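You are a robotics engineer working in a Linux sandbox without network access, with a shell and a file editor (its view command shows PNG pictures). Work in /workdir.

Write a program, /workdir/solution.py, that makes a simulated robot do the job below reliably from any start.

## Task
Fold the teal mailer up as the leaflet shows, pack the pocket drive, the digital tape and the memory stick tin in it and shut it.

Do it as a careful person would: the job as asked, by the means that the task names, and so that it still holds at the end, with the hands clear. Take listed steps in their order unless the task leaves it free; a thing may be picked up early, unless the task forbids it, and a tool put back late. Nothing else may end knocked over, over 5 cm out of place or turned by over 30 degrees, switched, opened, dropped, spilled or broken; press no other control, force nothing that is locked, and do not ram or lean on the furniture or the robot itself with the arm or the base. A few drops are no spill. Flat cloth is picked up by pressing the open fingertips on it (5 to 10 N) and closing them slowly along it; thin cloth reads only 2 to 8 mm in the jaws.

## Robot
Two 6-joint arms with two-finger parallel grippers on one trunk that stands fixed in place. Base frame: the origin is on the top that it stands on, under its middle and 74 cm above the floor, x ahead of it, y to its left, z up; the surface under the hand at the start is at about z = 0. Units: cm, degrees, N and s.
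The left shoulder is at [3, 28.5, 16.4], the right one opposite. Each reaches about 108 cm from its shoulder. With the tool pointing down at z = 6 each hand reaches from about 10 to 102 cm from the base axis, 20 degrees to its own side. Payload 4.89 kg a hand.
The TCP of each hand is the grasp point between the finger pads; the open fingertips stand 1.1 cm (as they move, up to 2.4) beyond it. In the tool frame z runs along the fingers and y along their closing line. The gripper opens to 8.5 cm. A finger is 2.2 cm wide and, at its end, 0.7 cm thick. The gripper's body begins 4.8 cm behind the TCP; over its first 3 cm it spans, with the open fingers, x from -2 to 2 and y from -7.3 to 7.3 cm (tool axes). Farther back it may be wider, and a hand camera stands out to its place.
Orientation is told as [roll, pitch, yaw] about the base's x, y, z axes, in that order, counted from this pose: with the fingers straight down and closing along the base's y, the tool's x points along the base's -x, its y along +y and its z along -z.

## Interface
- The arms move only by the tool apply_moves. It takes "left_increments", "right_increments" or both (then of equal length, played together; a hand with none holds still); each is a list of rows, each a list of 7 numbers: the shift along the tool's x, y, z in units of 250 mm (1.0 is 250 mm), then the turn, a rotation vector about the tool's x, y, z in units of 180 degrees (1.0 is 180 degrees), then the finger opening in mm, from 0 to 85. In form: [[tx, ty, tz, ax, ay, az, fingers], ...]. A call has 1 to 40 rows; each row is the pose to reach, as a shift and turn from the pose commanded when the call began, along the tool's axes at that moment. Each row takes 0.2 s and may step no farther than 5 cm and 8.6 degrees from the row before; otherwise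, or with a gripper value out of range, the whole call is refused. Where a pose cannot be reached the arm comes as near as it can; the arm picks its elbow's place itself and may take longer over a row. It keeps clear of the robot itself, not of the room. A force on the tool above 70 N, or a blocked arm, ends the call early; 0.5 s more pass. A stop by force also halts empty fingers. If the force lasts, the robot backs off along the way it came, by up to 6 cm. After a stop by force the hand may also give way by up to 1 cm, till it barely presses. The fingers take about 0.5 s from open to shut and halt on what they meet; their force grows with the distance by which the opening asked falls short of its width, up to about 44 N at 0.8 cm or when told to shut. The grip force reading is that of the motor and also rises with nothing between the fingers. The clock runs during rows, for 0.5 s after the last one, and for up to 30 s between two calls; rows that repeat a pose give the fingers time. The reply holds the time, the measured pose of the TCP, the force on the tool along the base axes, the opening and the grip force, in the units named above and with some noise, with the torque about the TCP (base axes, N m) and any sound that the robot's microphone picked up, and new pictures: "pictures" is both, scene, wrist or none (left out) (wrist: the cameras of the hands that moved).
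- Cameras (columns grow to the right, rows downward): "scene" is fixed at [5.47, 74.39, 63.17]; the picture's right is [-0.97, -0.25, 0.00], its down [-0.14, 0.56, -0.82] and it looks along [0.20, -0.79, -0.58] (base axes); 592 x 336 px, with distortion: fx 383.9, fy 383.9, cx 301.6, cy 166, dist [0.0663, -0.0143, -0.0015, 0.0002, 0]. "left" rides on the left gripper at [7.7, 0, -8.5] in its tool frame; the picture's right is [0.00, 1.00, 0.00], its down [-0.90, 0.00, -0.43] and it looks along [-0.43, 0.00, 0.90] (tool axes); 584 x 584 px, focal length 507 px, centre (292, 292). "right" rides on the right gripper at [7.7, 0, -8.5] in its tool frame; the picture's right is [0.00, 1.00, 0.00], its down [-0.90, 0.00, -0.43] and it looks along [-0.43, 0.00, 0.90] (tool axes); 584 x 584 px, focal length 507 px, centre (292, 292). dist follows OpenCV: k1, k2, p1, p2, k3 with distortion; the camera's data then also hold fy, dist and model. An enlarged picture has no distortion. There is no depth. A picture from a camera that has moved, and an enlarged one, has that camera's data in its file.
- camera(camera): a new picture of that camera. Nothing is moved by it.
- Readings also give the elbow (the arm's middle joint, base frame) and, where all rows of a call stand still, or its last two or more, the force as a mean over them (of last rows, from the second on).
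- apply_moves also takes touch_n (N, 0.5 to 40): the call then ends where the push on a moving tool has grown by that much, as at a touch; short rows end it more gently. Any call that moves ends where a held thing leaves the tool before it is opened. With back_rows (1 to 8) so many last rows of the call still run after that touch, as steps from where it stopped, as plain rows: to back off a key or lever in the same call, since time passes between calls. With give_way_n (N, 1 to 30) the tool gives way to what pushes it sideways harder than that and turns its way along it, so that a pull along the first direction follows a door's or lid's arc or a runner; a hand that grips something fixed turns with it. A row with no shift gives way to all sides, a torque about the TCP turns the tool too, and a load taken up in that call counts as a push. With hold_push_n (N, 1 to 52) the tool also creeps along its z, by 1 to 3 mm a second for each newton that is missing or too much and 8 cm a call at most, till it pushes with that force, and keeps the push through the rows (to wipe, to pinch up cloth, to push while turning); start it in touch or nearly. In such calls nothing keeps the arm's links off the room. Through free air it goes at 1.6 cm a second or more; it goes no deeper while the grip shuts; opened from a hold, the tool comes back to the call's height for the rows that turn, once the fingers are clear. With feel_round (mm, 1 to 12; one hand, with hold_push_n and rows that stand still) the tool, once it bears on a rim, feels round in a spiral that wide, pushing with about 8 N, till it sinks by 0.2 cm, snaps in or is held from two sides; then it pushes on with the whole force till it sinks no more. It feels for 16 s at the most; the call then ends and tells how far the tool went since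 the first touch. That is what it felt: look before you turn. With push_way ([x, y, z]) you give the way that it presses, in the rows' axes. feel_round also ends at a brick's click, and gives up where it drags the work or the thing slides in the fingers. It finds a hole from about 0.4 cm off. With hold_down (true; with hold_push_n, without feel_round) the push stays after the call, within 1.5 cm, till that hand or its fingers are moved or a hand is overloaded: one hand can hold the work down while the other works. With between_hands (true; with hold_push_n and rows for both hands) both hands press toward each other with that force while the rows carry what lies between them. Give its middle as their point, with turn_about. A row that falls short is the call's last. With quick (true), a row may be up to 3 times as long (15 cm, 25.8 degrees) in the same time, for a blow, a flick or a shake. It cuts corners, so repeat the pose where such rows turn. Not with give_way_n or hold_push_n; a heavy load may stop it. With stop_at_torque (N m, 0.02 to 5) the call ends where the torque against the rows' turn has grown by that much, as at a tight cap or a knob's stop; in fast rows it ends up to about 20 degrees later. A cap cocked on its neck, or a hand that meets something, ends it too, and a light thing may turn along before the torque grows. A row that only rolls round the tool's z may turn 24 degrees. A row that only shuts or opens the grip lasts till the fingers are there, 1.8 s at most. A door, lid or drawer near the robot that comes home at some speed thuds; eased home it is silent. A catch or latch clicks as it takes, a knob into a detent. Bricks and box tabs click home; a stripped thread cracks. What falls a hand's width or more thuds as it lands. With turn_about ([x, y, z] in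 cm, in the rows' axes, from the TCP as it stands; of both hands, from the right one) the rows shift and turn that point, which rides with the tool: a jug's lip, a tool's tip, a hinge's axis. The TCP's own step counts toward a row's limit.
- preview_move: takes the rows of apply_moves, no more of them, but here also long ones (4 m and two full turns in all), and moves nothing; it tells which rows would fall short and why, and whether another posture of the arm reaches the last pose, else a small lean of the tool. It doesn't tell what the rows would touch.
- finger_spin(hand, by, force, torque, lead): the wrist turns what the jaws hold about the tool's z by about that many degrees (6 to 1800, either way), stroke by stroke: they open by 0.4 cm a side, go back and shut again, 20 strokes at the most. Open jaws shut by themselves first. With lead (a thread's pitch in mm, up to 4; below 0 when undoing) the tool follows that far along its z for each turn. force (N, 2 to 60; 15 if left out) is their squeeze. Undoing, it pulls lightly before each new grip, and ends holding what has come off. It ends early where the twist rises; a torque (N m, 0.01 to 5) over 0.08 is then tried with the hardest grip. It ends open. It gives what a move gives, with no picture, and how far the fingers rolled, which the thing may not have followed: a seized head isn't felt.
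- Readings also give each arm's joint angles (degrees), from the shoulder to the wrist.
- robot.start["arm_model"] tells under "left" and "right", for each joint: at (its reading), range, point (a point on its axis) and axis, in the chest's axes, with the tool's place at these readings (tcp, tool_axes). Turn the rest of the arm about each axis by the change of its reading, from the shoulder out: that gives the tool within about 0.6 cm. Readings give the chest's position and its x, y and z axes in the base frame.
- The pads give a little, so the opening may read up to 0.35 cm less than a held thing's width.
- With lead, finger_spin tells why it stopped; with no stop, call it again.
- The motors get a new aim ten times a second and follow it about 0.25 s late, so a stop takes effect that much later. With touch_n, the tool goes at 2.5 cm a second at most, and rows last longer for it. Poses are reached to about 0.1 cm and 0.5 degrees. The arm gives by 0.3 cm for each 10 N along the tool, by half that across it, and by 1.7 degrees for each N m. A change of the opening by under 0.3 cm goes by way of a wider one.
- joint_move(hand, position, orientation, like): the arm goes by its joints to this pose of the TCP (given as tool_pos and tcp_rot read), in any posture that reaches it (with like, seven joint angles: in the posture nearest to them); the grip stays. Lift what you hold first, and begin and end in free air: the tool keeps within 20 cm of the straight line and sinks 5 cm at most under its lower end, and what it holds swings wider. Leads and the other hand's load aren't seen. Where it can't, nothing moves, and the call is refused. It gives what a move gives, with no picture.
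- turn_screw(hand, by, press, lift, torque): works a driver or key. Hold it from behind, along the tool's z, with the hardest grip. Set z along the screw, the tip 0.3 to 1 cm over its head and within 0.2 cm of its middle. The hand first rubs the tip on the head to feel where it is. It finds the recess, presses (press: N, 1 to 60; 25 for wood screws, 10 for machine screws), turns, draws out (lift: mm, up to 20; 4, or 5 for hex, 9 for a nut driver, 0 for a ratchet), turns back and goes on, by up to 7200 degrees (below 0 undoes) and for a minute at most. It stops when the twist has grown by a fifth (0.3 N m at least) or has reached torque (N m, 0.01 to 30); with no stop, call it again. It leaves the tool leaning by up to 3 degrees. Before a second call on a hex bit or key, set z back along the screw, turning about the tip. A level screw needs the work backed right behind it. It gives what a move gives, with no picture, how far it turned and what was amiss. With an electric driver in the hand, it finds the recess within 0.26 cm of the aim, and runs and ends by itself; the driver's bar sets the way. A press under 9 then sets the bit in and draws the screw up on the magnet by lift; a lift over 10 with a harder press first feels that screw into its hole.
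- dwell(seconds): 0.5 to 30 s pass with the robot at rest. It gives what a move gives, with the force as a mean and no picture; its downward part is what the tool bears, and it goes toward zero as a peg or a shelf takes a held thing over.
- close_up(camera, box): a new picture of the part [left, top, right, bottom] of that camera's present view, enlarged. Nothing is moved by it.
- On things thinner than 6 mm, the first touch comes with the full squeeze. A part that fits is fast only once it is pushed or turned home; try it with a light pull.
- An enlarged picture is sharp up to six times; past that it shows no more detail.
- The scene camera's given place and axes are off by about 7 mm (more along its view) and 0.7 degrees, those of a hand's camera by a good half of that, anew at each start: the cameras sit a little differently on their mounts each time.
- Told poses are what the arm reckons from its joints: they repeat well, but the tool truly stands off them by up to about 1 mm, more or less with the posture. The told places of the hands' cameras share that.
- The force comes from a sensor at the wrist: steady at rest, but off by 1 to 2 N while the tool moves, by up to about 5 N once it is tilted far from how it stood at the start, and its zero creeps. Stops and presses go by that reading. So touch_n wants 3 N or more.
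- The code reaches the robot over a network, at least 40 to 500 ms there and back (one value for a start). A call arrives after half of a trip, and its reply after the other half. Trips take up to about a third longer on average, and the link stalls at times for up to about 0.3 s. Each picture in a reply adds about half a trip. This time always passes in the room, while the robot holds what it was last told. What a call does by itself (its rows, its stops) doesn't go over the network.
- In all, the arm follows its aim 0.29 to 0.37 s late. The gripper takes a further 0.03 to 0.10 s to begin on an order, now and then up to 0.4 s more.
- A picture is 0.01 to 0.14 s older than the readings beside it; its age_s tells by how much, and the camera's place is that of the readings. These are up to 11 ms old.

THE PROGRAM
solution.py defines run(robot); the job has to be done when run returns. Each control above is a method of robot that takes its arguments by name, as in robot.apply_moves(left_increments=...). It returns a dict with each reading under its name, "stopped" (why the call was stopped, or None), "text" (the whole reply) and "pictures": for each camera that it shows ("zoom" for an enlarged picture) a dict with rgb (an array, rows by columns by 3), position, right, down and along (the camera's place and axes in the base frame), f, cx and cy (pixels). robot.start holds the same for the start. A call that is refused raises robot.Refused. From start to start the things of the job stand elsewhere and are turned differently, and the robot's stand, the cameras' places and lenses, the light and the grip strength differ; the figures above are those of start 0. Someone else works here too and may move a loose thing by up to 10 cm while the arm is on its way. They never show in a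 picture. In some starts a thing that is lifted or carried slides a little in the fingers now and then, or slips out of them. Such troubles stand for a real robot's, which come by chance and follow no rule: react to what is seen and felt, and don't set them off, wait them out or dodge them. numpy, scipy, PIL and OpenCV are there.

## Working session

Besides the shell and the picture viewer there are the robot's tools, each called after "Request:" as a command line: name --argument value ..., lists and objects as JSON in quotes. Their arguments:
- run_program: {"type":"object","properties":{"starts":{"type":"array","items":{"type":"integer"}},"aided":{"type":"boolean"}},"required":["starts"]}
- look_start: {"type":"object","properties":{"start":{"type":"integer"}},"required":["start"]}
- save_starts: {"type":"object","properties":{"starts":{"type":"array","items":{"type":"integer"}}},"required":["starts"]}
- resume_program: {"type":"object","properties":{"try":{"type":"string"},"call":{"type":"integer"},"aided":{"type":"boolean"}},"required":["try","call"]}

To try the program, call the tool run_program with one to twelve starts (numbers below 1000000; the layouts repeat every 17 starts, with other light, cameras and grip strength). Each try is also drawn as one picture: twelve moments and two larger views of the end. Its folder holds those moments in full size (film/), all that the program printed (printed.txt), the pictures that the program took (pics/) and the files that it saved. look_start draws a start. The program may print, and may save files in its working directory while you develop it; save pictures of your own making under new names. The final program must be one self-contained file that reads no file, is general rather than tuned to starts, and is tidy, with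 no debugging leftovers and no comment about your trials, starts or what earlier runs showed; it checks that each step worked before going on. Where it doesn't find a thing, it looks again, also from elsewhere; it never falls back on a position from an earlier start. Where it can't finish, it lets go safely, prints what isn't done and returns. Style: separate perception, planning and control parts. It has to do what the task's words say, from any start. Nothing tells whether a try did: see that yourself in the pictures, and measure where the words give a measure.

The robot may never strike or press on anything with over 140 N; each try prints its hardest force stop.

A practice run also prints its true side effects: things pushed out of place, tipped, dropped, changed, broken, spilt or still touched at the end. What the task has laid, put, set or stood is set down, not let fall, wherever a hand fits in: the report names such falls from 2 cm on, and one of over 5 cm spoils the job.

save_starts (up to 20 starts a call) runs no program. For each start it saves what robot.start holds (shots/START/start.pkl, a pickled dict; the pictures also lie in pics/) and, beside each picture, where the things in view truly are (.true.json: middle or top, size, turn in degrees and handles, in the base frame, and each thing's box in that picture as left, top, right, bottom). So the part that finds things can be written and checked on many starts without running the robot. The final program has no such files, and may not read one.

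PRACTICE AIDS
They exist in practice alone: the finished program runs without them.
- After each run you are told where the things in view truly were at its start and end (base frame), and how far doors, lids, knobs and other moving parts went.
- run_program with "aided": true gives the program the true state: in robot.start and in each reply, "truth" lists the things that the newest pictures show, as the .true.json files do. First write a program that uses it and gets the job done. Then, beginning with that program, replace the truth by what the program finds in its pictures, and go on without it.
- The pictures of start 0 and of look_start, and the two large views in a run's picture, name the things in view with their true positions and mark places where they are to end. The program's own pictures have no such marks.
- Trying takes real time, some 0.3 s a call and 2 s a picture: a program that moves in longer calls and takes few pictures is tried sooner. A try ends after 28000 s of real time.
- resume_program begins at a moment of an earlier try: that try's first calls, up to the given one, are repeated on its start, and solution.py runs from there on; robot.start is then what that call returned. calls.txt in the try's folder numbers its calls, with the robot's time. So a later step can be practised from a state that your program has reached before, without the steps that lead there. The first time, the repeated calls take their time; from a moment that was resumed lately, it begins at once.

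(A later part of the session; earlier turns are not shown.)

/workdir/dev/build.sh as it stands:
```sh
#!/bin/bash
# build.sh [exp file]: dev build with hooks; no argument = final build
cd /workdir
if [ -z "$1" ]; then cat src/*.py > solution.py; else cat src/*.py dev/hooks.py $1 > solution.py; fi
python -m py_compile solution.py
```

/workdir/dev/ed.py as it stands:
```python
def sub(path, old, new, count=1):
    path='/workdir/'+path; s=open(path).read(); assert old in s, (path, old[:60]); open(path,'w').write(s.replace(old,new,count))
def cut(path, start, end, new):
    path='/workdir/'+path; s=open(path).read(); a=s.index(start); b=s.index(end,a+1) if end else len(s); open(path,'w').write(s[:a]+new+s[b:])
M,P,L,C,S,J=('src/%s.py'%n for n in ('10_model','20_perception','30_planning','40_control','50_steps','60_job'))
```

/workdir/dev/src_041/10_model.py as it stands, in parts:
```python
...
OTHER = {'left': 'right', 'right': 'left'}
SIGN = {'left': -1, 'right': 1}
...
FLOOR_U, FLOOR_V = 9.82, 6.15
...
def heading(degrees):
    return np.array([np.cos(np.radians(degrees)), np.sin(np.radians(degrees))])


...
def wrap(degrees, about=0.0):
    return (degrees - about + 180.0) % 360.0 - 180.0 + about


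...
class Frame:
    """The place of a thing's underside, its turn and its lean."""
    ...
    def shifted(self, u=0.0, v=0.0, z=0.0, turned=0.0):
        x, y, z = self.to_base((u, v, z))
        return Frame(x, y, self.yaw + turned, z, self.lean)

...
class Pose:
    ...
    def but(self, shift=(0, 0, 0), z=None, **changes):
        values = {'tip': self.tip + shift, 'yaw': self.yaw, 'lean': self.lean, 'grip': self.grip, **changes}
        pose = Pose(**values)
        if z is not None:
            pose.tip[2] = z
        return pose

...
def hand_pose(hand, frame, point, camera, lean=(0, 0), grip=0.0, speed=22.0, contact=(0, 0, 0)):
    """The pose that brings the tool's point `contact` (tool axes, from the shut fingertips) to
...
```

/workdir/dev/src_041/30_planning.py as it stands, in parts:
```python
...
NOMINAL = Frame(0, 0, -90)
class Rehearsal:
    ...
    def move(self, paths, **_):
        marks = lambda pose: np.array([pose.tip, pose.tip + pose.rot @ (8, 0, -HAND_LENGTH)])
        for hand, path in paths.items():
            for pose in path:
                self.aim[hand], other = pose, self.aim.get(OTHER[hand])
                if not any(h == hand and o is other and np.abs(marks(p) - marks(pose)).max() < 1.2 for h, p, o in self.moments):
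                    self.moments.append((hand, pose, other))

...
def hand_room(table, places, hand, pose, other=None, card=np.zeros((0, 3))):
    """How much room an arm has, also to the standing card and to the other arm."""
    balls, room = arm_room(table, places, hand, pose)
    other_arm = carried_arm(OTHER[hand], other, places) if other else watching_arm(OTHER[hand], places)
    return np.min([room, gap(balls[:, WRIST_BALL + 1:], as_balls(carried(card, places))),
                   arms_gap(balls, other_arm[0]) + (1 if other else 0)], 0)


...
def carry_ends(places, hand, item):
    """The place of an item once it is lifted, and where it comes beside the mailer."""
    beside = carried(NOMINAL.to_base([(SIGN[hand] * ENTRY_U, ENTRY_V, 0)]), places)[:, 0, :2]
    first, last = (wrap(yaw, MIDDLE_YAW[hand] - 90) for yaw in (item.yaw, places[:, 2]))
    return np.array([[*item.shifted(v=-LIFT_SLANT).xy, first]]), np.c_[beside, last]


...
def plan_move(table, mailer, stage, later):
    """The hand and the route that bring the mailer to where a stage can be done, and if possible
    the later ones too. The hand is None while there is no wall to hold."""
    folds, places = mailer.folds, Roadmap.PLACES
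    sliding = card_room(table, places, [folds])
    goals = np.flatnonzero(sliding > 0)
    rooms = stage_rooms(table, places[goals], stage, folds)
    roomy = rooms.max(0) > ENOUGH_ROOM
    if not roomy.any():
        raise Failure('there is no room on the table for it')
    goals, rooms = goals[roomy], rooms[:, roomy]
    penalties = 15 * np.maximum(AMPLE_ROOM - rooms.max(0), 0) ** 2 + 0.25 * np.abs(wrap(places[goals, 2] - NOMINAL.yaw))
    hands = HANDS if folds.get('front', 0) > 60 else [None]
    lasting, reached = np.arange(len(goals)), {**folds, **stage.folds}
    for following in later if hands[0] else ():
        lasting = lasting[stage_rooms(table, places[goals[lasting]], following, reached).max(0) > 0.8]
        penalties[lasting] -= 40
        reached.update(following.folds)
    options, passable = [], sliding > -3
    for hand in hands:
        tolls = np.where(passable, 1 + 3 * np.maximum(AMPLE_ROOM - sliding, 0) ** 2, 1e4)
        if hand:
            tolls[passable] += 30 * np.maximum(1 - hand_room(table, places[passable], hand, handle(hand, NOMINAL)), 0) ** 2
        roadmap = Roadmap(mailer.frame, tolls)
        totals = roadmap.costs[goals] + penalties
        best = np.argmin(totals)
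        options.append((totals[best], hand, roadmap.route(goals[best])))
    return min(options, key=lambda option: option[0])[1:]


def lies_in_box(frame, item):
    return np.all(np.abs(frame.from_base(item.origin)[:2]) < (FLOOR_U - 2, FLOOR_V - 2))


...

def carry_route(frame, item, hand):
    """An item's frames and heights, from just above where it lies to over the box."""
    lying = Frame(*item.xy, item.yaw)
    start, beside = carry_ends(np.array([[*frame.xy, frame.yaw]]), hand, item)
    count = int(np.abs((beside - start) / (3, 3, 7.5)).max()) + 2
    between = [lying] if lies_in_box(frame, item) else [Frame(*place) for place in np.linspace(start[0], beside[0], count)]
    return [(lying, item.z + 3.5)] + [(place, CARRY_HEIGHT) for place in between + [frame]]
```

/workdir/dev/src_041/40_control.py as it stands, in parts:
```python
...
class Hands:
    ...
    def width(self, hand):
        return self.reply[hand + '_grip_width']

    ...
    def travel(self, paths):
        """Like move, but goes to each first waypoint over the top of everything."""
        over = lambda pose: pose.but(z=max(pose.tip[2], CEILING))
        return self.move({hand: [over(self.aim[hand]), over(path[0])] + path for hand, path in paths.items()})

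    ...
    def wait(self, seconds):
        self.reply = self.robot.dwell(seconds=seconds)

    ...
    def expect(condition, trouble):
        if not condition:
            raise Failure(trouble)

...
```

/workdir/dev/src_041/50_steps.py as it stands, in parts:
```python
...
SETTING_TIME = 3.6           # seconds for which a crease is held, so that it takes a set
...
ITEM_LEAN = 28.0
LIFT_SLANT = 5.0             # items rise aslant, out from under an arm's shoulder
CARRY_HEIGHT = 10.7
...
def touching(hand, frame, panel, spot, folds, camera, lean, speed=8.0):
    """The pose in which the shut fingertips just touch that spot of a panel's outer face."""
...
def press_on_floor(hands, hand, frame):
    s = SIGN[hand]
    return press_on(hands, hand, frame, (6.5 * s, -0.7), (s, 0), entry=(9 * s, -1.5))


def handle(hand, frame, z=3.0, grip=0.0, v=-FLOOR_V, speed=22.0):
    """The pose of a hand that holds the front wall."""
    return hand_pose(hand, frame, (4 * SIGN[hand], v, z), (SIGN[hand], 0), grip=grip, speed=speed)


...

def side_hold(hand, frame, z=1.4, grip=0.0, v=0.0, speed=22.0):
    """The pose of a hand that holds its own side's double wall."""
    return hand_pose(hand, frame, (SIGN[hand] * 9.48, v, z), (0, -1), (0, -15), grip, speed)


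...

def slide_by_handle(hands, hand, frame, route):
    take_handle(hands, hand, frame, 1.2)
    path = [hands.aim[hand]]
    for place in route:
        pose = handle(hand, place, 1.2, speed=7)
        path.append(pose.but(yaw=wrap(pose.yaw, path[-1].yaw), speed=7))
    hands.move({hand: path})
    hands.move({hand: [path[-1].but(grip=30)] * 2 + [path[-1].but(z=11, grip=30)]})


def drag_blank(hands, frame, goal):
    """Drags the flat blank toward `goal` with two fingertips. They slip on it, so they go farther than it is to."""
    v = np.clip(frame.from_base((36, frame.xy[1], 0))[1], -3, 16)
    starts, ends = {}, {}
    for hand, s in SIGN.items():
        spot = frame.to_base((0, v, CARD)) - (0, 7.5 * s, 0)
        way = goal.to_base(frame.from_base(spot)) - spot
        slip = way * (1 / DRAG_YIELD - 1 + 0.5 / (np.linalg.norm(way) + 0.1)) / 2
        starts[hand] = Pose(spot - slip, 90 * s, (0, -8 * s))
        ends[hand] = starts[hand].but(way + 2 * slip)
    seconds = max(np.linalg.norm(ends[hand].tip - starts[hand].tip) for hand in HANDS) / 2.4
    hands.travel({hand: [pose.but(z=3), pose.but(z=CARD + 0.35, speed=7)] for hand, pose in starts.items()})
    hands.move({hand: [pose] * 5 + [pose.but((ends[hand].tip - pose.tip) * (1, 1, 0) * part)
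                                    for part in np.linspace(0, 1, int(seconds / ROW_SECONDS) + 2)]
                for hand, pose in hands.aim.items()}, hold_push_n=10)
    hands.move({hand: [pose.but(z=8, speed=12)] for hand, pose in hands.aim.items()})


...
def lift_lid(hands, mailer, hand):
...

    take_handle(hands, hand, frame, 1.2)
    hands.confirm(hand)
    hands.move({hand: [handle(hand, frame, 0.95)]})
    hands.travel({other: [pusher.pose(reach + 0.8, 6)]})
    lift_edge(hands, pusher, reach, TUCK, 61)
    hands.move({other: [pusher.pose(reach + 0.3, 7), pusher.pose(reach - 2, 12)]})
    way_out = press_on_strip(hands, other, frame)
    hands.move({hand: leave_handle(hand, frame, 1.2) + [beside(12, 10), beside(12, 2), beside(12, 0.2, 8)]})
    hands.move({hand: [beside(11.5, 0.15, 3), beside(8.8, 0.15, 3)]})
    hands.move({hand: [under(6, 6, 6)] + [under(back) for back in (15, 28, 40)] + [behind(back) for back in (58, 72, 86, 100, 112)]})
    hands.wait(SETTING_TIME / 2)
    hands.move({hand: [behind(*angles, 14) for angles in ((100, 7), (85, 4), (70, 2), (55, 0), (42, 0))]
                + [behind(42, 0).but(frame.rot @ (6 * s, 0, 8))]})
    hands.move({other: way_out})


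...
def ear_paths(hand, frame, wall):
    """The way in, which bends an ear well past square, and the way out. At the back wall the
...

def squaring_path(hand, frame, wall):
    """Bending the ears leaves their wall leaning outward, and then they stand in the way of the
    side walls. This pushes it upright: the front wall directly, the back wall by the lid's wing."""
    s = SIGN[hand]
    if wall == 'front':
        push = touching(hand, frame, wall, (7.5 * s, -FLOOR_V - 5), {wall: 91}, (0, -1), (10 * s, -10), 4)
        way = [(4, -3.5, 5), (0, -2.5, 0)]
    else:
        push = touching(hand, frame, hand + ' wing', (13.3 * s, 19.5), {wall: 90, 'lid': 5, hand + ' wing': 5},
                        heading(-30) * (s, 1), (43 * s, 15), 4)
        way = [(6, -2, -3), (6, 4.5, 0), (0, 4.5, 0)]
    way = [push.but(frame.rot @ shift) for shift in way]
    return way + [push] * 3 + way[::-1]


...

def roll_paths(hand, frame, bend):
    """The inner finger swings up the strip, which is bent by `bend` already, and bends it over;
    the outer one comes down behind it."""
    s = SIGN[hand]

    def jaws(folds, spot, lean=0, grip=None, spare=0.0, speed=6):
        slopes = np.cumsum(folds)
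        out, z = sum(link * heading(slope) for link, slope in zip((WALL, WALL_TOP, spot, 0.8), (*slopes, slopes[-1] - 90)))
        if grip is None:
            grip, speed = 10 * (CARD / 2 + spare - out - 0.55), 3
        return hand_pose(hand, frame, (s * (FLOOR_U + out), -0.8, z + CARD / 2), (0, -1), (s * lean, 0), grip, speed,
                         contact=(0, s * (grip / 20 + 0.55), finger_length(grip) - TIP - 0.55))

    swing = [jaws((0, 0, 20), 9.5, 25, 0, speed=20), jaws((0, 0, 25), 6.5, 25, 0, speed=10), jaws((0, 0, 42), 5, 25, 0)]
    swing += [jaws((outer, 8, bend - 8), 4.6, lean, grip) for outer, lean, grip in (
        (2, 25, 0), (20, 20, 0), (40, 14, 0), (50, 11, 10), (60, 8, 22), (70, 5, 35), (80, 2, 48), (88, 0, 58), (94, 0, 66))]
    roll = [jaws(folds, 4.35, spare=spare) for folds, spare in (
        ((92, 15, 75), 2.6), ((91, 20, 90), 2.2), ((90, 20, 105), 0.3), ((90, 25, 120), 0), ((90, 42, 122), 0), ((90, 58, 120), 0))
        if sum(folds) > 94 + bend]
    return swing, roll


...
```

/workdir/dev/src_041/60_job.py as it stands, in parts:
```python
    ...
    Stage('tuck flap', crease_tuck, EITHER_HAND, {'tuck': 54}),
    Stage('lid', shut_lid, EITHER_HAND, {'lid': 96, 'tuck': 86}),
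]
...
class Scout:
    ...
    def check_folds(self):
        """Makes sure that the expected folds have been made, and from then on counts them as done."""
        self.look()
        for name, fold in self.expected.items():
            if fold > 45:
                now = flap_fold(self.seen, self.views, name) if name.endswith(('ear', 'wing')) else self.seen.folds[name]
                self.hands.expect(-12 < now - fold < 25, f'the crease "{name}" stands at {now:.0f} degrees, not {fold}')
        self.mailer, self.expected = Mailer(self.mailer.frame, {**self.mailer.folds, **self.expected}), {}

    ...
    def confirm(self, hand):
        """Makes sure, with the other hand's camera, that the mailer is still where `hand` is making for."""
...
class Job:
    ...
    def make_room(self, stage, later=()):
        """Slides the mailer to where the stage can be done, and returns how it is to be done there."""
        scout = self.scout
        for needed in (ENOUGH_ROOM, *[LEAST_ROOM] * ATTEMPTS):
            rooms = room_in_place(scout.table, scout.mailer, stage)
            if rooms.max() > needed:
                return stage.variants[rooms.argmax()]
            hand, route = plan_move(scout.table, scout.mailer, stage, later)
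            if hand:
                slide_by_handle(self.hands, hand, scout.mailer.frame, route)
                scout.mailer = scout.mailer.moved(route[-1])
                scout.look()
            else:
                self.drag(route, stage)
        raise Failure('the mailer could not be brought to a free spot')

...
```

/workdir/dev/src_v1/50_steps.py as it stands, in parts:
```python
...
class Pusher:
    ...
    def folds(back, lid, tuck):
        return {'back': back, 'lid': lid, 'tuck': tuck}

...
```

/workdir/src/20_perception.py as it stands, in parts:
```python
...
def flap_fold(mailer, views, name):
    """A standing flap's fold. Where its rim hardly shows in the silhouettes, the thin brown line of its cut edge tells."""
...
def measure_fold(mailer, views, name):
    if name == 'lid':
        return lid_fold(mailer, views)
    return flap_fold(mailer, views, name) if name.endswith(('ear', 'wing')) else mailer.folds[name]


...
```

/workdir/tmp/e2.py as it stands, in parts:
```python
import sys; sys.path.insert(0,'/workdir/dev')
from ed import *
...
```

```bash
cd /workdir && cat > tmp/e3.py <<'EOF'
import sys; sys.path.insert(0,'/workdir/dev')
from ed import *
sub(J,'''                now = flap_fold(self.seen, self.views, name) if name.endswith(('ear', 'wing')) else self.seen.folds[name]
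                self.hands.expect(-12 < now - fold < 25, f'the crease "{name}" stands at {now:.0f} degrees, not {fold}')
''','''                now = measure_fold(self.seen, self.views, name)
                self.hands.expect(-12 < now - fold < 25, f'the crease "{name}" stands at {now:.0f} degrees')
''')
sub(J,"{'lid': 96, 'tuck': 86}","{'lid': 98, 'tuck': 86}")
# lift: draw back first
cut(L,'def carry_route',None,'''def carry_route(frame, item, hand):
    """An item's frames and heights, from just above where it lies to over the box."""
    lying = Frame(*item.xy, item.yaw)
    if lies_in_box(frame, item):
        return [(lying, item.z + 2.3), (lying, CARRY_HEIGHT), (frame, CARRY_HEIGHT)]
    start, beside = carry_ends(np.array([[*frame.xy, frame.yaw]]), hand, item)
    count = int(np.abs((beside - start) / (3, 3, 7.5)).max()) + 2
    places = [Frame(*place) for place in np.linspace(start[0], beside[0], count)] + [frame]
    return [(lying.shifted(v=-1.8), item.z + 2.3)] + [(place, CARRY_HEIGHT) for place in places]


''')
sub(S,"# items rise aslant, out from under an arm's shoulder","# items rise aslant, in case they lie against an arm's bulging foot")
# handle clear of the stack
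cut(S,'def slide_by_handle','def drag_blank','''def handle_frame(hand, frame, folds):
    """A finished tray is held farther out and higher up, clear of what may be packed in it."""
    return frame.shifted(2.3 * SIGN[hand], 0, 3) if 'left inner' in folds else frame


def slide_by_handle(hands, hand, mailer, route):
    take_handle(hands, hand, handle_frame(hand, mailer.frame, mailer.folds))
    path = [hands.aim[hand]]
    for place in route:
        pose = handle(hand, handle_frame(hand, place, mailer.folds))
        path.append(pose.but(yaw=wrap(pose.yaw, path[-1].yaw), speed=7))
    hands.move({hand: path})
    hands.move({hand: leave_handle(path[-1])})


''')
cut(S,'def handle(','def side_hold','''def handle(hand, frame, z=1.2, grip=0.0, v=-FLOOR_V, speed=22.0):
    """The pose of a hand that holds the front wall."""
    return hand_pose(hand, frame, (4 * SIGN[hand], v, z), (SIGN[hand], 0), grip=grip, speed=speed)


def take_handle(hands, hand, frame):
    hands.travel({hand: [handle(hand, frame, 9, 46, -6.7)]})
    hands.confirm(hand)
    hands.move({hand: [handle(hand, frame, 5, 46, -6.7, 12), handle(hand, frame, grip=46, speed=8)] + [handle(hand, frame)] * 4})
    hands.expect(0.08 < hands.width(hand) < 0.8, 'the front wall is not between the fingers')


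def leave_handle(pose):
    return [pose.but(grip=30)] * 2 + [pose.but(z=11, grip=30)]


''')
sub(S,'''    take_handle(hands, hand, frame, 1.2)
    hands.confirm(hand)''','''    take_handle(hands, hand, frame)
    hands.confirm(hand)''')
sub(S,'leave_handle(hand, frame, 1.2) +','leave_handle(handle(hand, frame)) +')
sub(J,'slide_by_handle(self.hands, hand, scout.mailer.frame, route)','slide_by_handle(self.hands, hand, scout.mailer, route)')
sub(L,'''            tolls[passable] += 30 * np.maximum(1 - hand_room(table, places[passable], hand, handle(hand, NOMINAL)), 0) ** 2
''','''            pose = handle(hand, handle_frame(hand, NOMINAL, folds))
            tolls[passable] += 30 * np.maximum(1 - hand_room(table, places[passable], hand, pose), 0) ** 2
''')
# squaring
cut(S,'def squaring_path','def roll_paths','''def squaring_path(hand, frame):
    """Pushes the back wall upright by the lid's wing."""
    s = SIGN[hand]
    push = touching(hand, frame, hand + ' wing', (13.3 * s, 19.5), {'back': 90, 'lid': 5, hand + ' wing': 5},
                    heading(-30) * (s, 1), (43 * s, 15), 4)
    way = [push.but(frame.rot @ (u * s, v, z)) for u, v, z in ((6, -2, -3), (6, 4.5, 0), (0, 4.5, 0))]
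    return way + [push] * 3 + way[::-1]


def fold_ears(hands, mailer, hand, last):
    """Bending the ears leaves their walls leaning outward, with the ears in the way of the side
    walls. So after the last of them, both walls are set upright again."""
    frame = mailer.frame
    way_out = press_on_floor(hands, OTHER[hand], frame)
    for wall, go in (('back', hands.travel), ('front', hands.move)):
        bend, leave = ear_paths(hand, frame, wall)
        go({hand: bend})
        hands.wait(SETTING_TIME)
        hands.move({hand: leave + (squaring_path(hand, frame) if last and wall == 'back' else [])})
    hands.move({OTHER[hand]: way_out})
    if last:
        take_handle(hands, hand, frame)
        hands.wait(SETTING_TIME)
        hands.move({hand: leave_handle(hands.aim[hand])})


''')
EOF
python tmp/e3.py && dev/build.sh dev/exp_job.py && (timeout 560 python dev/plan_test.py 0 13 2 6 > tmp/pt.txt 2>&1 &) ; timeout 560 python dev/plan_test.py 5 8 3 10; sleep 200; cat tmp/pt.txt
```

```text
032_start10 [ 19.56 -13.21] -55
   front wall ['right', -6, -1] room 1.4 by None to [ 17.5 -16.5] -78 card 1.5 8s
   lid up ['left'] room 0.6 by left to [ 22. -12.] -54 card 0.6 hand 1.4 2s
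   back wall ['right'] room 1.9 by left to [25. -9.] -114 card 2.5 hand 2.0 2s
   right ears ['right', True] room 0.8 by left to [37.  0.] -96 card 1.5 hand 7.2 2s
   right side wall ['right'] room 1.9 by left to [ 35.5 -10.5] -90 card 2.0 hand 10.1 4s
   pocket drive ['left', 'pocket drive'] room 3.5 0s
   digital tape ['left', 'digital tape'] room 6.0 0s
   memory stick tin ['left', 'memory stick tin'] room 6.0 0s
   lid ['right'] room 2.1 by left to [ 26.5 -10.5] -90 card 7.5 hand 7.7 6s
/032_start3 [15.06 -7.01] -110
   front wall ['left', -6, 1] room 2.3 by None to [22.  -7.5] -132 card 1.0 12s
   lid up ['left'] room 0.4 by left to [ 20.5 -12. ] -60 card 1.0 hand 1.0 2s
   back wall ['right'] room 1.5 by left to [25. -9.] -102 card 2.4 hand 1.0 3s
   right ears ['right', True] room 1.3 by left to [38.5 -1.5] -96 card 2.4 hand 6.0 4s
   left side wall ['left'] room 2.5 by left to [ 38.5 -12. ] -90 card 3.5 hand 11.7 5s
   pocket drive ['left', 'pocket drive'] room 3.1 0s
   digital tape ['left', 'digital tape'] room 5.7 0s
   memory stick tin ['left', 'memory stick tin'] room 6.0 0s
   lid ['right'] room 2.2 by left to [ 26.5 -10.5] -90 card 6.0 hand 7.7 8s
/032_start5 [17.75 -5.69] -59
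   front wall ['right', -3, -1] room 1.5 by None to [ 19. -15.] -84 card 1.5 12s
   lid up ['left'] room 0.6 by left to [ 22. -12.] -54 card 1.5 hand 1.8 2s
   back wall ['right'] room 1.8 by left to [25.  -7.5] -102 card 3.0 hand 2.0 4s
   right ears ['right', True] room 1.6 by left to [28. -6.] -66 card 2.0 hand 5.1 4s
   left side wall ['left'] room 2.2 by left to [ 37. -12.] -90 card 2.0 hand 7.5 5s
   pocket drive ['left', 'pocket drive'] room 2.3 0s
   digital tape ['left', 'digital tape'] room 4.1 0s
   memory stick tin ['left', 'memory stick tin'] room 6.0 0s
   lid ['right'] room 2.7 by left to [ 26.5 -12. ] -90 card 7.6 hand 8.5 6s
/032_start8 [ 15.91 -12.81] -79
   front wall ['right', -6, -1] room 1.1 by None to [ 17.5 -16.5] -78 card 1.1 7s
   lid up ['left'] room 0.5 by left to [ 22. -12.] -54 card 0.5 hand 1.4 2s
   back wall ['right'] room 1.9 by left to [ 28.  -10.5] -108 card 1.7 hand 2.0 3s
   right ears ['right', True] room 1.2 by left to [38.5 -1.5] -96 card 2.0 hand 9.7 3s
   left side wall ['left'] room 2.1 by left to [ 37. -12.] -90 card 3.0 hand 10.6 4s
   pocket drive ['left', 'pocket drive'] room 2.5 0s
   digital tape ['left', 'digital tape'] room 5.2 0s
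   memory stick tin ['left', 'memory stick tin'] room 6.0 0s
   lid ['right'] room 1.9 by left to [ 28. -12.] -84 card 7.3 hand 10.1 6s
/014_start6 [23.5   9.37] 139
   lid up ['left'] room 1.7 by right to [22.  10.5] -108 card 1.6 hand 1.4 3s
   back wall ['right'] room 3.3 by left to [26.5  6. ] -114 card 3.4 hand 2.0 4s
   right ears ['right', True] room 1.7 by left to [31. 12.] -90 card 4.5 hand 5.6 4s
   left side wall ['left'] room 1.3 by left to [31.   1.5] -96 card 3.0 hand 5.7 6s
   pocket drive ['right', 'pocket drive'] room 1.8 by left to [34.   7.5] -84 card 3.0 hand 11.0 43s
   digital tape ['right', 'digital tape'] room 4.0 0s
   memory stick tin ['right', 'memory stick tin'] room 3.3 0s
/032_start0 [22.08 10.39] 161
   lid up ['left'] room 0.5 by right to [22.   1.5] -84 card 0.6 hand -0.1 5s
   left ears ['left', False] room 2.3 by left to [37.   7.5] -96 card 2.3 hand 2.6 7s
   left side wall ['left'] room 2.6 by left to [32.5 -1.5] -96 card 3.0 hand 12.3 7s
   pocket drive ['right', 'pocket drive'] room 1.9 by left to [34.  9.] -84 card 3.5 hand 9.9 42s
   digital tape ['right', 'digital tape'] room 4.2 0s
   memory stick tin ['right', 'memory stick tin'] room 5.9 0s
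032_start13 [17.7   6.22] 133
   lid up ['left'] room 1.2 by right to [20.5 10.5] -114 card 1.6 hand 0.2 2s
   back wall ['right'] room 1.5 by left to [23.5  3. ] -126 card 2.1 hand 1.3 3s
   right ears ['right', True] room 1.6 by left to [31. 12.] -90 card 1.6 hand 5.6 3s
   left side wall ['left'] room 2.6 by left to [23.5 -4.5] -108 card 1.6 hand 5.1 4s
   pocket drive ['right', 'pocket drive'] room 2.1 by left to [31.   7.5] -90 card 4.8 hand 5.1 30s
   digital tape ['right', 'digital tape'] room 2.2 0s
   memory stick tin ['right', 'memory stick tin'] room 4.1 0s
/032_start2 [28.61  5.12] 122
   lid up ['left'] room 0.9 by right to [25.  9.] -108 card 0.6 hand 1.3 3s
   left ears ['left', False] room 2.0 by left to [37.  9.] -96 card 3.4 hand 4.4 6s
   left side wall ['left'] room 2.6 by left to [32.5 -1.5] -96 card 3.4 hand 11.3 6s
   pocket drive ['right', 'pocket drive'] room 1.8 by left to [34.  6.] -84 card 3.4 hand 12.2 47s
   digital tape ['right', 'digital tape'] room 3.9 0s
   memory stick tin ['right', 'memory stick tin'] room 4.0 0s
```

Request:
run_program --starts '[45,46,48,49,51,53,57,60,61,73,76,166]' --aided true

```text
start 45: the program ran to its end; ended at 800 s after 323 calls; force stops 0; side effects: none; picture: runs/042_start45/film.png
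truly, at the start (base frame, cm): teal mailer middle [18.0, -6.8, 0.2], turned -96.0 degrees; pocket drive middle [7.8, 27.0, 1.3], turned -97.0 degrees; teal mailer inside top [18.4, -6.9, 0.3], turned -96.0 degrees; digital tape middle [16.3, 26.0, 1.3], turned -97.0 degrees; memory stick tin middle [24.7, 25.0, 1.4], turned -97.0 degrees; leaflet middle [62.2, -8.6, 13.3], turned -89.0 degrees; teal mailer left lid wing middle [38.4, 2.3, 0.2], turned to 0.0 degrees (shut 90.0, open 0.0); teal mailer tuck flap middle [46.2, -10.0, 0.2], turned to -0.0 degrees (shut 90.0, open 0.0); teal mailer lid middle [37.1, -9.0, 0.2], turned to -0.0 degrees (shut 90.0, open 0.0); teal mailer left back ear middle [28.9, 4.3, 0.2], turned to 0.0 degrees (shut 90.0, open 0.0); teal mailer back wall middle [27.7, -7.9, 0.2], turned to -0.0 degrees (shut 90.0, open 0.0); teal mailer left wall top middle [19.9, 10.4, 0.2], turned to 0.0 degrees (shut 90.0, open 0.0); teal mailer left outer wall middle [19.5, 6.5, 0.2], turned to 0.0 degrees (shut 90.0, open 0.0); teal mailer left inner wall middle [20.4, 14.2, 0.2], turned to 0.0 degrees (shut 90.0, open 0.0); teal mailer right lid wing middle [35.9, -20.2, 0.2], turned to 0.0 degrees (shut 90.0, open 0.0); orange t-shirt middle [48.0, 38.9, 4.0], its own corners (two of the hem, then the upper outer ends) [[47.6, 30.8, 0.7], [45.7, 38.4, 0.6], [57.8, 40.5, 0.6], [40.7, 32.8, 0.8]], the middle of its top edge [53.3, 48.1, 0.7], 17% lying open
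truly, at the end (base frame, cm): teal mailer right wall top middle [25.9, -23.0, 7.3], turned to 86.6 degrees (shut 90.0, open 0.0); teal mailer lid middle [26.0, -13.4, 7.2], turned to 89.7 degrees (shut 90.0, open 0.0); teal mailer right lid wing middle [25.9, -21.9, 4.5], turned to 94.5 degrees (shut 90.0, open 0.0); teal mailer left wall top middle [26.1, -3.9, 7.3], turned to 90.1 degrees (shut 90.0, open 0.0); teal mailer right outer wall middle [25.9, -23.3, 3.7], turned to 89.6 degrees (shut 90.0, open 0.0); teal mailer right inner wall middle [25.9, -22.6, 3.8], turned to 92.8 degrees (shut 90.0, open 0.0); teal mailer left lid wing middle [26.1, -4.9, 4.5], turned to 93.7 degrees (shut 90.0, open 0.0); teal mailer tuck flap middle [20.1, -13.4, 3.9], turned to 90.0 degrees (shut 90.0, open 0.0); teal mailer left outer wall middle [26.1, -3.6, 3.7], turned to 89.6 degrees (shut 90.0, open 0.0); teal mailer back wall middle [32.1, -13.5, 3.7], turned to 91.1 degrees (shut 90.0, open 0.0); teal mailer front wall middle [19.8, -13.4, 3.7], turned to 89.2 degrees (shut 90.0, open 0.0); teal mailer left inner wall middle [26.1, -4.3, 3.8], turned to 89.3 degrees (shut 90.0, open 0.0)
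truly, parts that move: teal mailer left lid wing turns from 90 (shut) to 0 (open) degrees: 0 at the start, 0 to 162.7 on the way, 93.7 at the end; teal mailer tuck flap turns from 90 (shut) to 0 (open) degrees: -0 at the start, -0 to 116.2 on the way, 90 at the end; teal mailer lid turns from 90 (shut) to 0 (open) degrees: -0 at the start, -3 to 89.7 on the way, 89.7 at the end; teal mailer left back ear turns from 90 (shut) to 0 (open) degrees: 0 at the start, -37.1 to 144.2 on the way, 89.6 at the end; teal mailer back wall turns from 90 (shut) to 0 (open) degrees: -0 at the start, -0 to 150.7 on the way, 91.1 at the end; teal mailer left wall top turns from 90 (shut) to 0 (open) degrees: 0 at the start, -0.7 to 93 on the way, 90.1 at the end; teal mailer left outer wall turns from 90 (shut) to 0 (open) degrees: 0 at the start, 0 to 90.4 on the way, 89.6 at the end; teal mailer left inner wall turns from 90 (shut) to 0 (open) degrees: 0 at the start, 0 to 135 on the way, 89.3 at the end
The mailer is packed and shut.

start 46: the program ran to its end; ended at 759 s after 309 calls; force stops 0; side effects: none; picture: runs/042_start46/film.png
truly, at the start (base frame, cm): teal mailer middle [18.6, -12.4, 0.2], turned -83.0 degrees; pocket drive middle [8.9, 25.3, 1.3], turned -82.0 degrees; teal mailer inside top [19.0, -12.3, 0.3], turned -83.0 degrees; digital tape middle [17.4, 26.5, 1.3], turned -82.0 degrees; memory stick tin middle [25.8, 27.6, 1.4], turned -82.0 degrees; leaflet middle [62.0, -7.8, 13.3], turned -91.0 degrees; teal mailer tuck flap middle [46.8, -8.8, 0.2], turned to -0.0 degrees (shut 90.0, open 0.0); teal mailer lid middle [37.7, -10.0, 0.2], turned to -0.0 degrees (shut 90.0, open 0.0); teal mailer left lid wing middle [36.3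, 1.3, 0.2], turned to 0.0 degrees (shut 90.0, open 0.0); teal mailer right lid wing middle [39.1, -21.3, 0.2], turned to 0.0 degrees (shut 90.0, open 0.0); teal mailer back wall middle [28.2, -11.2, 0.2], turned to -0.0 degrees (shut 90.0, open 0.0); teal mailer left back ear middle [26.6, 1.0, 0.2], turned to 0.0 degrees (shut 90.0, open 0.0); teal mailer right back ear middle [29.6, -23.3, 0.2], turned to 0.0 degrees (shut 90.0, open 0.0); orange t-shirt middle [48.0, 38.9, 4.0], its own corners (two of the hem, then the upper outer ends) [[47.6, 30.8, 0.7], [45.7, 38.4, 0.6], [57.8, 40.5, 0.6], [40.7, 32.8, 0.8]], the middle of its top edge [53.3, 48.1, 0.7], 17% lying open
truly, at the end (base frame, cm): teal mailer right wall top middle [26.1, -21.5, 7.3], turned to 84.4 degrees (shut 90.0, open 0.0); teal mailer left wall top middle [26.3, -2.5, 7.3], turned to 88.4 degrees (shut 90.0, open 0.0); teal mailer lid middle [26.3, -12.0, 7.2], turned to 89.9 degrees (shut 90.0, open 0.0); teal mailer right lid wing middle [26.2, -20.5, 4.5], turned to 94.6 degrees (shut 90.0, open 0.0); teal mailer right outer wall middle [26.1, -21.9, 3.7], turned to 89.6 degrees (shut 90.0, open 0.0); teal mailer right inner wall middle [26.1, -21.1, 3.8], turned to 95.0 degrees (shut 90.0, open 0.0); teal mailer left lid wing middle [26.4, -3.5, 4.5], turned to 93.3 degrees (shut 90.0, open 0.0); teal mailer left outer wall middle [26.3, -2.2, 3.7], turned to 89.6 degrees (shut 90.0, open 0.0); teal mailer left inner wall middle [26.3, -2.9, 3.8], turned to 91.0 degrees (shut 90.0, open 0.0); teal mailer tuck flap middle [20.3, -11.9, 3.8], turned to 89.8 degrees (shut 90.0, open 0.0); teal mailer back wall middle [32.3, -12.1, 3.7], turned to 91.1 degrees (shut 90.0, open 0.0);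 teal mailer front wall middle [20.0, -11.9, 3.7], turned to 89.2 degrees (shut 90.0, open 0.0)
truly, parts that move: teal mailer tuck flap turns from 90 (shut) to 0 (open) degrees: -0 at the start, -0 to 118.6 on the way, 89.8 at the end; teal mailer lid turns from 90 (shut) to 0 (open) degrees: -0 at the start, -3.8 to 89.9 on the way, 89.9 at the end; teal mailer left lid wing turns from 90 (shut) to 0 (open) degrees: 0 at the start, 0 to 161.9 on the way, 93.3 at the end; teal mailer right lid wing turns from 90 (shut) to 0 (open) degrees: 0 at the start, 0 to 164.7 on the way, 94.6 at the end; teal mailer back wall turns from 90 (shut) to 0 (open) degrees: -0 at the start, -0 to 151.7 on the way, 91.1 at the end; teal mailer left back ear turns from 90 (shut) to 0 (open) degrees: 0 at the start, -41.2 to 144.6 on the way, 89.5 at the end; teal mailer right back ear turns from 90 (shut) to 0 (open) degrees: 0 at the start, -41.2 to 144 on the way, 89.5 at the end; teal mailer left inner wall turns from 90 (shut) to 0 (open) degrees: 0 at the start, -0.1 to 134.6 on the way, 91 at the end
The mailer is packed and shut.

start 48: the program ran to its end; ended at 794 s after 326 calls; force stops 0; side effects: none; picture: runs/042_start48/film.png
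truly, at the start (base frame, cm): teal mailer middle [16.9, -8.0, 0.2], turned -102.0 degrees; pocket drive middle [9.9, 25.3, 1.3], turned -93.0 degrees; teal mailer inside top [17.3, -8.1, 0.3], turned -102.0 degrees; digital tape middle [18.5, 24.9, 1.3], turned -93.0 degrees; memory stick tin middle [26.9, 24.5, 1.4], turned -93.0 degrees; teal mailer left lid wing middle [38.1, -0.8, 0.2], turned to 0.0 degrees (shut 90.0, open 0.0); leaflet middle [61.7, -14.9, 13.3], turned -92.0 degrees; teal mailer tuck flap middle [44.7, -13.8, 0.2], turned to -0.0 degrees (shut 90.0, open 0.0); teal mailer left back ear middle [28.8, 2.1, 0.2], turned to 0.0 degrees (shut 90.0, open 0.0); teal mailer lid middle [35.7, -11.9, 0.2], turned to -0.0 degrees (shut 90.0, open 0.0); teal mailer back wall middle [26.4, -10.0, 0.2], turned to -0.0 degrees (shut 90.0, open 0.0); teal mailer left wall top middle [20.4, 8.9, 0.2], turned to 0.0 degrees (shut 90.0, open 0.0); teal mailer left inner wall middle [21.2, 12.7, 0.2], turned to 0.0 degrees (shut 90.0, open 0.0); teal mailer left outer wall middle [19.6, 5.1, 0.2], turned to 0.0 degrees (shut 90.0, open 0.0); teal mailer right lid wing middle [33.4, -23.1, 0.2], turned to 0.0 degrees (shut 90.0, open 0.0); orange t-shirt middle [48.0, 38.9, 4.0], its own corners (two of the hem, then the upper outer ends) [[47.6, 30.8, 0.7], [45.7, 38.4, 0.6], [57.8, 40.5, 0.6], [40.7, 32.8, 0.8]], the middle of its top edge [53.3, 48.1, 0.7], 17% lying open
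truly, at the end (base frame, cm): teal mailer right wall top middle [26.1, -21.5, 7.3], turned to 86.1 degrees (shut 90.0, open 0.0); teal mailer left wall top middle [26.1, -2.5, 7.3], turned to 88.9 degrees (shut 90.0, open 0.0); teal mailer lid middle [26.1, -12.0, 7.1], turned to 90.8 degrees (shut 90.0, open 0.0); teal mailer right lid wing middle [26.2, -20.6, 4.4], turned to 92.9 degrees (shut 90.0, open 0.0); teal mailer right outer wall middle [26.1, -21.9, 3.7], turned to 89.6 degrees (shut 90.0, open 0.0); teal mailer right inner wall middle [26.1, -21.1, 3.8], turned to 93.3 degrees (shut 90.0, open 0.0); teal mailer left lid wing middle [26.2, -3.4, 4.4], turned to 92.5 degrees (shut 90.0, open 0.0); teal mailer left outer wall middle [26.1, -2.2, 3.7], turned to 89.6 degrees (shut 90.0, open 0.0); teal mailer left inner wall middle [26.1, -2.9, 3.8], turned to 90.6 degrees (shut 90.0, open 0.0); teal mailer back wall middle [32.2, -12.0, 3.7], turned to 91.1 degrees (shut 90.0, open 0.0); teal mailer tuck flap middle [20.2, -12.0, 3.6], turned to 88.8 degrees (shut 90.0, open 0.0); teal mailer front wall middle [19.9, -12.0, 3.7], turned to 89.2 degrees (shut 90.0, open 0.0)
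truly, parts that move: teal mailer left lid wing turns from 90 (shut) to 0 (open) degrees: 0 at the start, 0 to 160.8 on the way, 92.5 at the end; teal mailer tuck flap turns from 90 (shut) to 0 (open) degrees: -0 at the start, -0 to 113.6 on the way, 88.8 at the end; teal mailer left back ear turns from 90 (shut) to 0 (open) degrees: 0 at the start, -48.1 to 143.9 on the way, 89.6 at the end; teal mailer lid turns from 90 (shut) to 0 (open) degrees: -0 at the start, -3.2 to 90.8 on the way, 90.8 at the end; teal mailer back wall turns from 90 (shut) to 0 (open) degrees: -0 at the start, -0.2 to 153.6 on the way, 91.1 at the end; teal mailer left wall top turns from 90 (shut) to 0 (open) degrees: 0 at the start, -0.9 to 92.3 on the way, 88.9 at the end; teal mailer left inner wall turns from 90 (shut) to 0 (open) degrees: 0 at the start, 0 to 134.8 on the way, 90.6 at the end; teal mailer left outer wall turns from 90 (shut) to 0 (open) degrees: 0 at the start, 0 to 90.4 on the way, 89.6 at the end
The mailer is packed and shut.

start 49: the program ran to its end; ended at 949 s after 334 calls; force stops 0; side effects: none; picture: runs/042_start49/film.png
truly, at the start (base frame, cm): teal mailer middle [21.2, -12.9, 0.2], turned -57.0 degrees; pocket drive middle [8.0, 27.3, 1.3], turned -88.0 degrees; teal mailer inside top [21.5, -12.7, 0.3], turned -57.0 degrees; digital tape middle [16.6, 27.6, 1.3], turned -88.0 degrees; memory stick tin middle [25.0, 27.9, 1.4], turned -88.0 degrees; leaflet middle [62.0, -12.5, 13.3], turned -91.0 degrees; orange t-shirt middle [48.0, 38.9, 4.0], its own corners (two of the hem, then the upper outer ends) [[47.6, 30.8, 0.7], [45.7, 38.4, 0.6], [57.8, 40.5, 0.6], [40.7, 32.8, 0.8]], the middle of its top edge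 [53.3, 48.1, 0.7], 17% lying open; teal mailer tuck flap middle [45.0, 2.6, 0.2], turned to -0.0 degrees (shut 90.0, open 0.0); teal mailer right lid wing middle [43.5, -11.9, 0.2], turned to 0.0 degrees (shut 90.0, open 0.0); shirt basket middle [49.0, 38.0, 3.0], turned -90.0 degrees; teal mailer lid middle [37.3, -2.4, 0.2], turned to -0.0 degrees (shut 90.0, open 0.0); teal mailer right back ear middle [35.9, -18.0, 0.2], turned to 0.0 degrees (shut 90.0, open 0.0); teal mailer back wall middle [29.3, -7.6, 0.2], turned to -0.0 degrees (shut 90.0, open 0.0); teal mailer left lid wing middle [31.1, 7.1, 0.2], turned to 0.0 degrees (shut 90.0, open 0.0); teal mailer right outer wall middle [28.5, -24.2, 0.2], turned to 0.0 degrees (shut 90.0, open 0.0); teal mailer right wall top middle [30.6, -27.4, 0.2], turned to 0.0 degrees (shut 90.0, open 0.0)
truly, at the end (base frame, cm): teal mailer right wall top middle [28.4, -15.5, 7.3], turned to 84.7 degrees (shut 90.0, open 0.0); teal mailer left wall top middle [26.5, 3.5, 7.3], turned to 88.1 degrees (shut 90.0, open 0.0); teal mailer right lid wing middle [28.6, -14.4, 4.4], turned to 95.6 degrees (shut 90.0, open 0.0); teal mailer left lid wing middle [26.9, 2.6, 4.4], turned to 91.6 degrees (shut 90.0, open 0.0); teal mailer right outer wall middle [28.5, -15.8, 3.7], turned to 89.6 degrees (shut 90.0, open 0.0); teal mailer right inner wall middle [28.4, -15.1, 3.8], turned to 94.6 degrees (shut 90.0, open 0.0); teal mailer left outer wall middle [26.5, 3.8, 3.7], turned to 89.6 degrees (shut 90.0, open 0.0); teal mailer left inner wall middle [26.6, 3.1, 3.8], turned to 91.3 degrees (shut 90.0, open 0.0); teal mailer lid middle [27.7, -6.0, 7.0], turned to 92.8 degrees (shut 90.0, open 0.0)
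truly, parts that move: teal mailer tuck flap turns from 90 (shut) to 0 (open) degrees: -0 at the start, -0 to 114.9 on the way, 86.7 at the end; teal mailer right lid wing turns from 90 (shut) to 0 (open) degrees: 0 at the start, -1.4 to 164.6 on the way, 95.6 at the end; teal mailer lid turns from 90 (shut) to 0 (open) degrees: -0 at the start, -0 to 92.8 on the way, 92.8 at the end; teal mailer right back ear turns from 90 (shut) to 0 (open) degrees: 0 at the start, -41.7 to 141.6 on the way, 89.5 at the end; teal mailer back wall turns from 90 (shut) to 0 (open) degrees: -0 at the start, -0.1 to 151.8 on the way, 89.4 at the end; teal mailer left lid wing turns from 90 (shut) to 0 (open) degrees: 0 at the start, 0 to 158.2 on the way, 91.6 at the end; teal mailer right outer wall turns from 90 (shut) to 0 (open) degrees: 0 at the start, -0.2 to 90.4 on the way, 89.6 at the end; teal mailer right wall top turns from 90 (shut) to 0 (open) degrees: 0 at the start, -1 to 88.8 on the way, 84.7 at the end
The mailer is packed and shut.

start 51: the program ran to its end; ended at 823 s after 319 calls; force stops 0; side effects: none; picture: runs/042_start51/film.png
truly, at the start (base frame, cm): teal mailer middle [21.9, 10.4, 0.2], turned 161.0 degrees; pocket drive middle [56.3, -11.6, 1.3], turned 145.0 degrees; teal mailer inside top [21.8, 10.0, 0.3], turned 161.0 degrees; digital tape middle [51.3, -18.6, 1.3], turned 145.0 degrees; memory stick tin middle [46.5, -25.5, 1.4], turned 145.0 degrees; orange t-shirt middle [36.0, -47.3, 4.0], its own corners (two of the hem, then the upper outer ends) [[30.6, -41.3, 0.7], [37.2, -45.4, 0.6], [30.2, -55.4, 0.6], [36.9, -37.8, 0.8]], the middle of its top edge [38.7, -57.5, 0.7], 17% lying open; outgoing tray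 middle [51.3, -18.6, 0.5], turned 145.0 degrees; shirt basket middle [34.6, -47.4, 3.0], turned 135.0 degrees; teal mailer left front ear middle [36.7, 15.4, 0.2], turned to -0.0 degrees (shut 90.0, open 0.0); teal mailer left inner wall middle [41.9, 3.5, 0.2], turned to 0.0 degrees (shut 90.0, open 0.0); teal mailer left wall top middle [38.3, 4.7, 0.2], turned to 0.0 degrees (shut 90.0, open 0.0); teal mailer left outer wall middle [34.6, 6.0, 0.2], turned to 0.0 degrees (shut 90.0, open 0.0); teal mailer front wall middle [25.1, 19.6, 0.2], turned to 0.0 degrees (shut 90.0, open 0.0); teal mailer left back ear middle [30.4, -2.6, 0.2], turned to 0.0 degrees (shut 90.0, open 0.0); teal mailer left lid wing middle [26.3, -11.5, 0.2], turned to 0.0 degrees (shut 90.0, open 0.0)
truly, at the end (base frame, cm): teal mailer left wall top middle [33.0, 18.6, 7.3], turned to 87.8 degrees (shut 90.0, open 0.0); teal mailer right wall top middle [34.9, -0.3, 7.3], turned to 85.3 degrees (shut 90.0, open 0.0); teal mailer left lid wing middle [33.2, 17.6, 4.4], turned to 93.4 degrees (shut 90.0, open 0.0); teal mailer left outer wall middle [33.0, 18.9, 3.7], turned to 89.6 degrees (shut 90.0, open 0.0); teal mailer left inner wall middle [33.0, 18.2, 3.8], turned to 91.6 degrees (shut 90.0, open 0.0); teal mailer lid middle [34.0, 9.1, 7.1], turned to 90.4 degrees (shut 90.0, open 0.0); teal mailer right lid wing middle [34.9, 0.6, 4.4], turned to 93.3 degrees (shut 90.0, open 0.0); teal mailer right outer wall middle [35.0, -0.7, 3.7], turned to 89.6 degrees (shut 90.0, open 0.0); teal mailer right inner wall middle [34.9, 0.0, 3.8], turned to 94.1 degrees (shut 90.0, open 0.0); teal mailer back wall middle [40.0, 9.7, 3.7], turned to 91.1 degrees (shut 90.0, open 0.0)
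truly, parts that move: teal mailer left front ear turns from 90 (shut) to 0 (open) degrees: -0 at the start, -55.5 to 154.4 on the way, 89.5 at the end; teal mailer left inner wall turns from 90 (shut) to 0 (open) degrees: 0 at the start, 0 to 134.6 on the way, 91.6 at the end; teal mailer left wall top turns from 90 (shut) to 0 (open) degrees: 0 at the start, -0.8 to 91.7 on the way, 87.8 at the end; teal mailer left outer wall turns from 90 (shut) to 0 (open) degrees: 0 at the start, -0.1 to 90.4 on the way, 89.6 at the end; teal mailer front wall turns from 90 (shut) to 0 (open) degrees: 0 at the start, -0.1 to 155.9 on the way, 89.2 at the end; teal mailer left back ear turns from 90 (shut) to 0 (open) degrees: 0 at the start, -40.3 to 142.8 on the way, 89.5 at the end; teal mailer left lid wing turns from 90 (shut) to 0 (open) degrees: 0 at the start, 0 to 162 on the way, 93.4 at the end; teal mailer lid turns from 90 (shut) to 0 (open) degrees: -0 at the start, -3.6 to 90.4 on the way, 90.4 at the end
Trying to fold the lid up: a hand could not get where it had to go.
The mailer is packed and shut.

start 53: the program ran to its end; ended at 899 s after 301 calls; force stops 0; side effects: none; picture: runs/042_start53/film.png
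truly, at the start (base frame, cm): teal mailer middle [28.4, 5.2, 0.2], turned 122.0 degrees; pocket drive middle [58.5, -13.4, 1.3], turned 133.0 degrees; teal mailer inside top [28.1, 5.0, 0.3], turned 122.0 degrees; digital tape middle [52.3, -19.3, 1.3], turned 133.0 degrees; memory stick tin middle [46.2, -25.1, 1.4], turned 133.0 degrees; orange t-shirt middle [36.0, -47.3, 4.0], its own corners (two of the hem, then the upper outer ends) [[30.6, -41.3, 0.7], [37.2, -45.4, 0.6], [30.2, -55.4, 0.6], [36.9, -37.8, 0.8]], the middle of its top edge [38.7, -57.5, 0.7], 17% lying open; teal mailer front wall middle [36.6, 10.4, 0.2], turned to 0.0 degrees (shut 90.0, open 0.0); teal mailer left front ear middle [43.0, 0.0, 0.2], turned to -0.0 degrees (shut 90.0, open 0.0); shirt basket middle [34.6, -47.4, 3.0], turned 135.0 degrees; outgoing tray middle [52.3, -19.3, 0.5], turned 133.0 degrees
truly, at the end (base frame, cm): teal mailer left wall top middle [33.2, 15.3, 7.3], turned to 90.0 degrees (shut 90.0, open 0.0); teal mailer right wall top middle [34.9, -3.7, 7.3], turned to 84.1 degrees (shut 90.0, open 0.0); teal mailer left lid wing middle [33.3, 14.4, 4.4], turned to 90.4 degrees (shut 90.0, open 0.0); teal mailer right lid wing middle [34.9, -2.6, 4.4], turned to 96.3 degrees (shut 90.0, open 0.0); teal mailer left outer wall middle [33.1, 15.6, 3.7], turned to 89.6 degrees (shut 90.0, open 0.0); teal mailer right outer wall middle [34.9, -4.0, 3.7], turned to 89.6 degrees (shut 90.0, open 0.0); teal mailer left inner wall middle [33.2, 14.9, 3.8], turned to 89.4 degrees (shut 90.0, open 0.0); teal mailer right inner wall middle [34.8, -3.3, 3.8], turned to 95.2 degrees (shut 90.0, open 0.0); teal mailer lid middle [34.0, 5.8, 7.0], turned to 91.1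 degrees (shut 90.0, open 0.0)
truly, parts that move: teal mailer front wall turns from 90 (shut) to 0 (open) degrees: 0 at the start, 0 to 154.6 on the way, 89.2 at the end; teal mailer left front ear turns from 90 (shut) to 0 (open) degrees: -0 at the start, -50.7 to 147.2 on the way, 89.5 at the end; teal mailer right outer wall turns from 90 (shut) to 0 (open) degrees: 0 at the start, -0.1 to 90.4 on the way, 89.6 at the end; teal mailer left back ear turns from 90 (shut) to 0 (open) degrees: 0 at the start, -41.8 to 143.5 on the way, 89.6 at the end; teal mailer left lid wing turns from 90 (shut) to 0 (open) degrees: 0 at the start, 0 to 155.9 on the way, 90.4 at the end; teal mailer right wall top turns from 90 (shut) to 0 (open) degrees: 0 at the start, -0.9 to 91 on the way, 84.1 at the end; teal mailer right front ear turns from 90 (shut) to 0 (open) degrees: -0 at the start, -50.7 to 151.7 on the way, 89.5 at the end; teal mailer right inner wall turns from 90 (shut) to 0 (open) degrees: 0 at the start, 0 to 136.7 on the way, 95.2 at the end
The mailer is packed and shut.

start 57: the program ran to its end; ended at 783 s after 322 calls; force stops 0; side effects: none; picture: runs/042_start57/film.png
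truly, at the start (base frame, cm): teal mailer middle [23.3, 9.5, 0.2], turned 139.0 degrees; pocket drive middle [57.3, -11.9, 1.3], turned 128.0 degrees; teal mailer inside top [23.1, 9.2, 0.3], turned 139.0 degrees; digital tape middle [50.5, -17.2, 1.3], turned 128.0 degrees; memory stick tin middle [44.0, -22.5, 1.4], turned 128.0 degrees; outgoing tray middle [50.5, -17.2, 0.5], turned 128.0 degrees; teal mailer left front ear middle [38.9, 8.8, 0.2], turned to -0.0 degrees (shut 90.0, open 0.0); teal mailer left inner wall middle [39.4, -4.2, 0.2], turned to 0.0 degrees (shut 90.0, open 0.0); teal mailer left wall top middle [36.5, -1.8, 0.2], turned to 0.0 degrees (shut 90.0, open 0.0); teal mailer front wall middle [29.6, 16.8, 0.2], turned to 0.0 degrees (shut 90.0, open 0.0); orange t-shirt middle [36.0, -47.3, 4.0], its own corners (two of the hem, then the upper outer ends) [[30.6, -41.3, 0.7], [37.2, -45.4, 0.6], [30.2, -55.4, 0.6], [36.9, -37.8, 0.8]], the middle of its top edge [38.7, -57.5, 0.7], 17% lying open; teal mailer left outer wall middle [33.5, 0.8, 0.2], turned to 0.0 degrees (shut 90.0, open 0.0); shirt basket middle [34.6, -47.4, 3.0], turned 135.0 degrees
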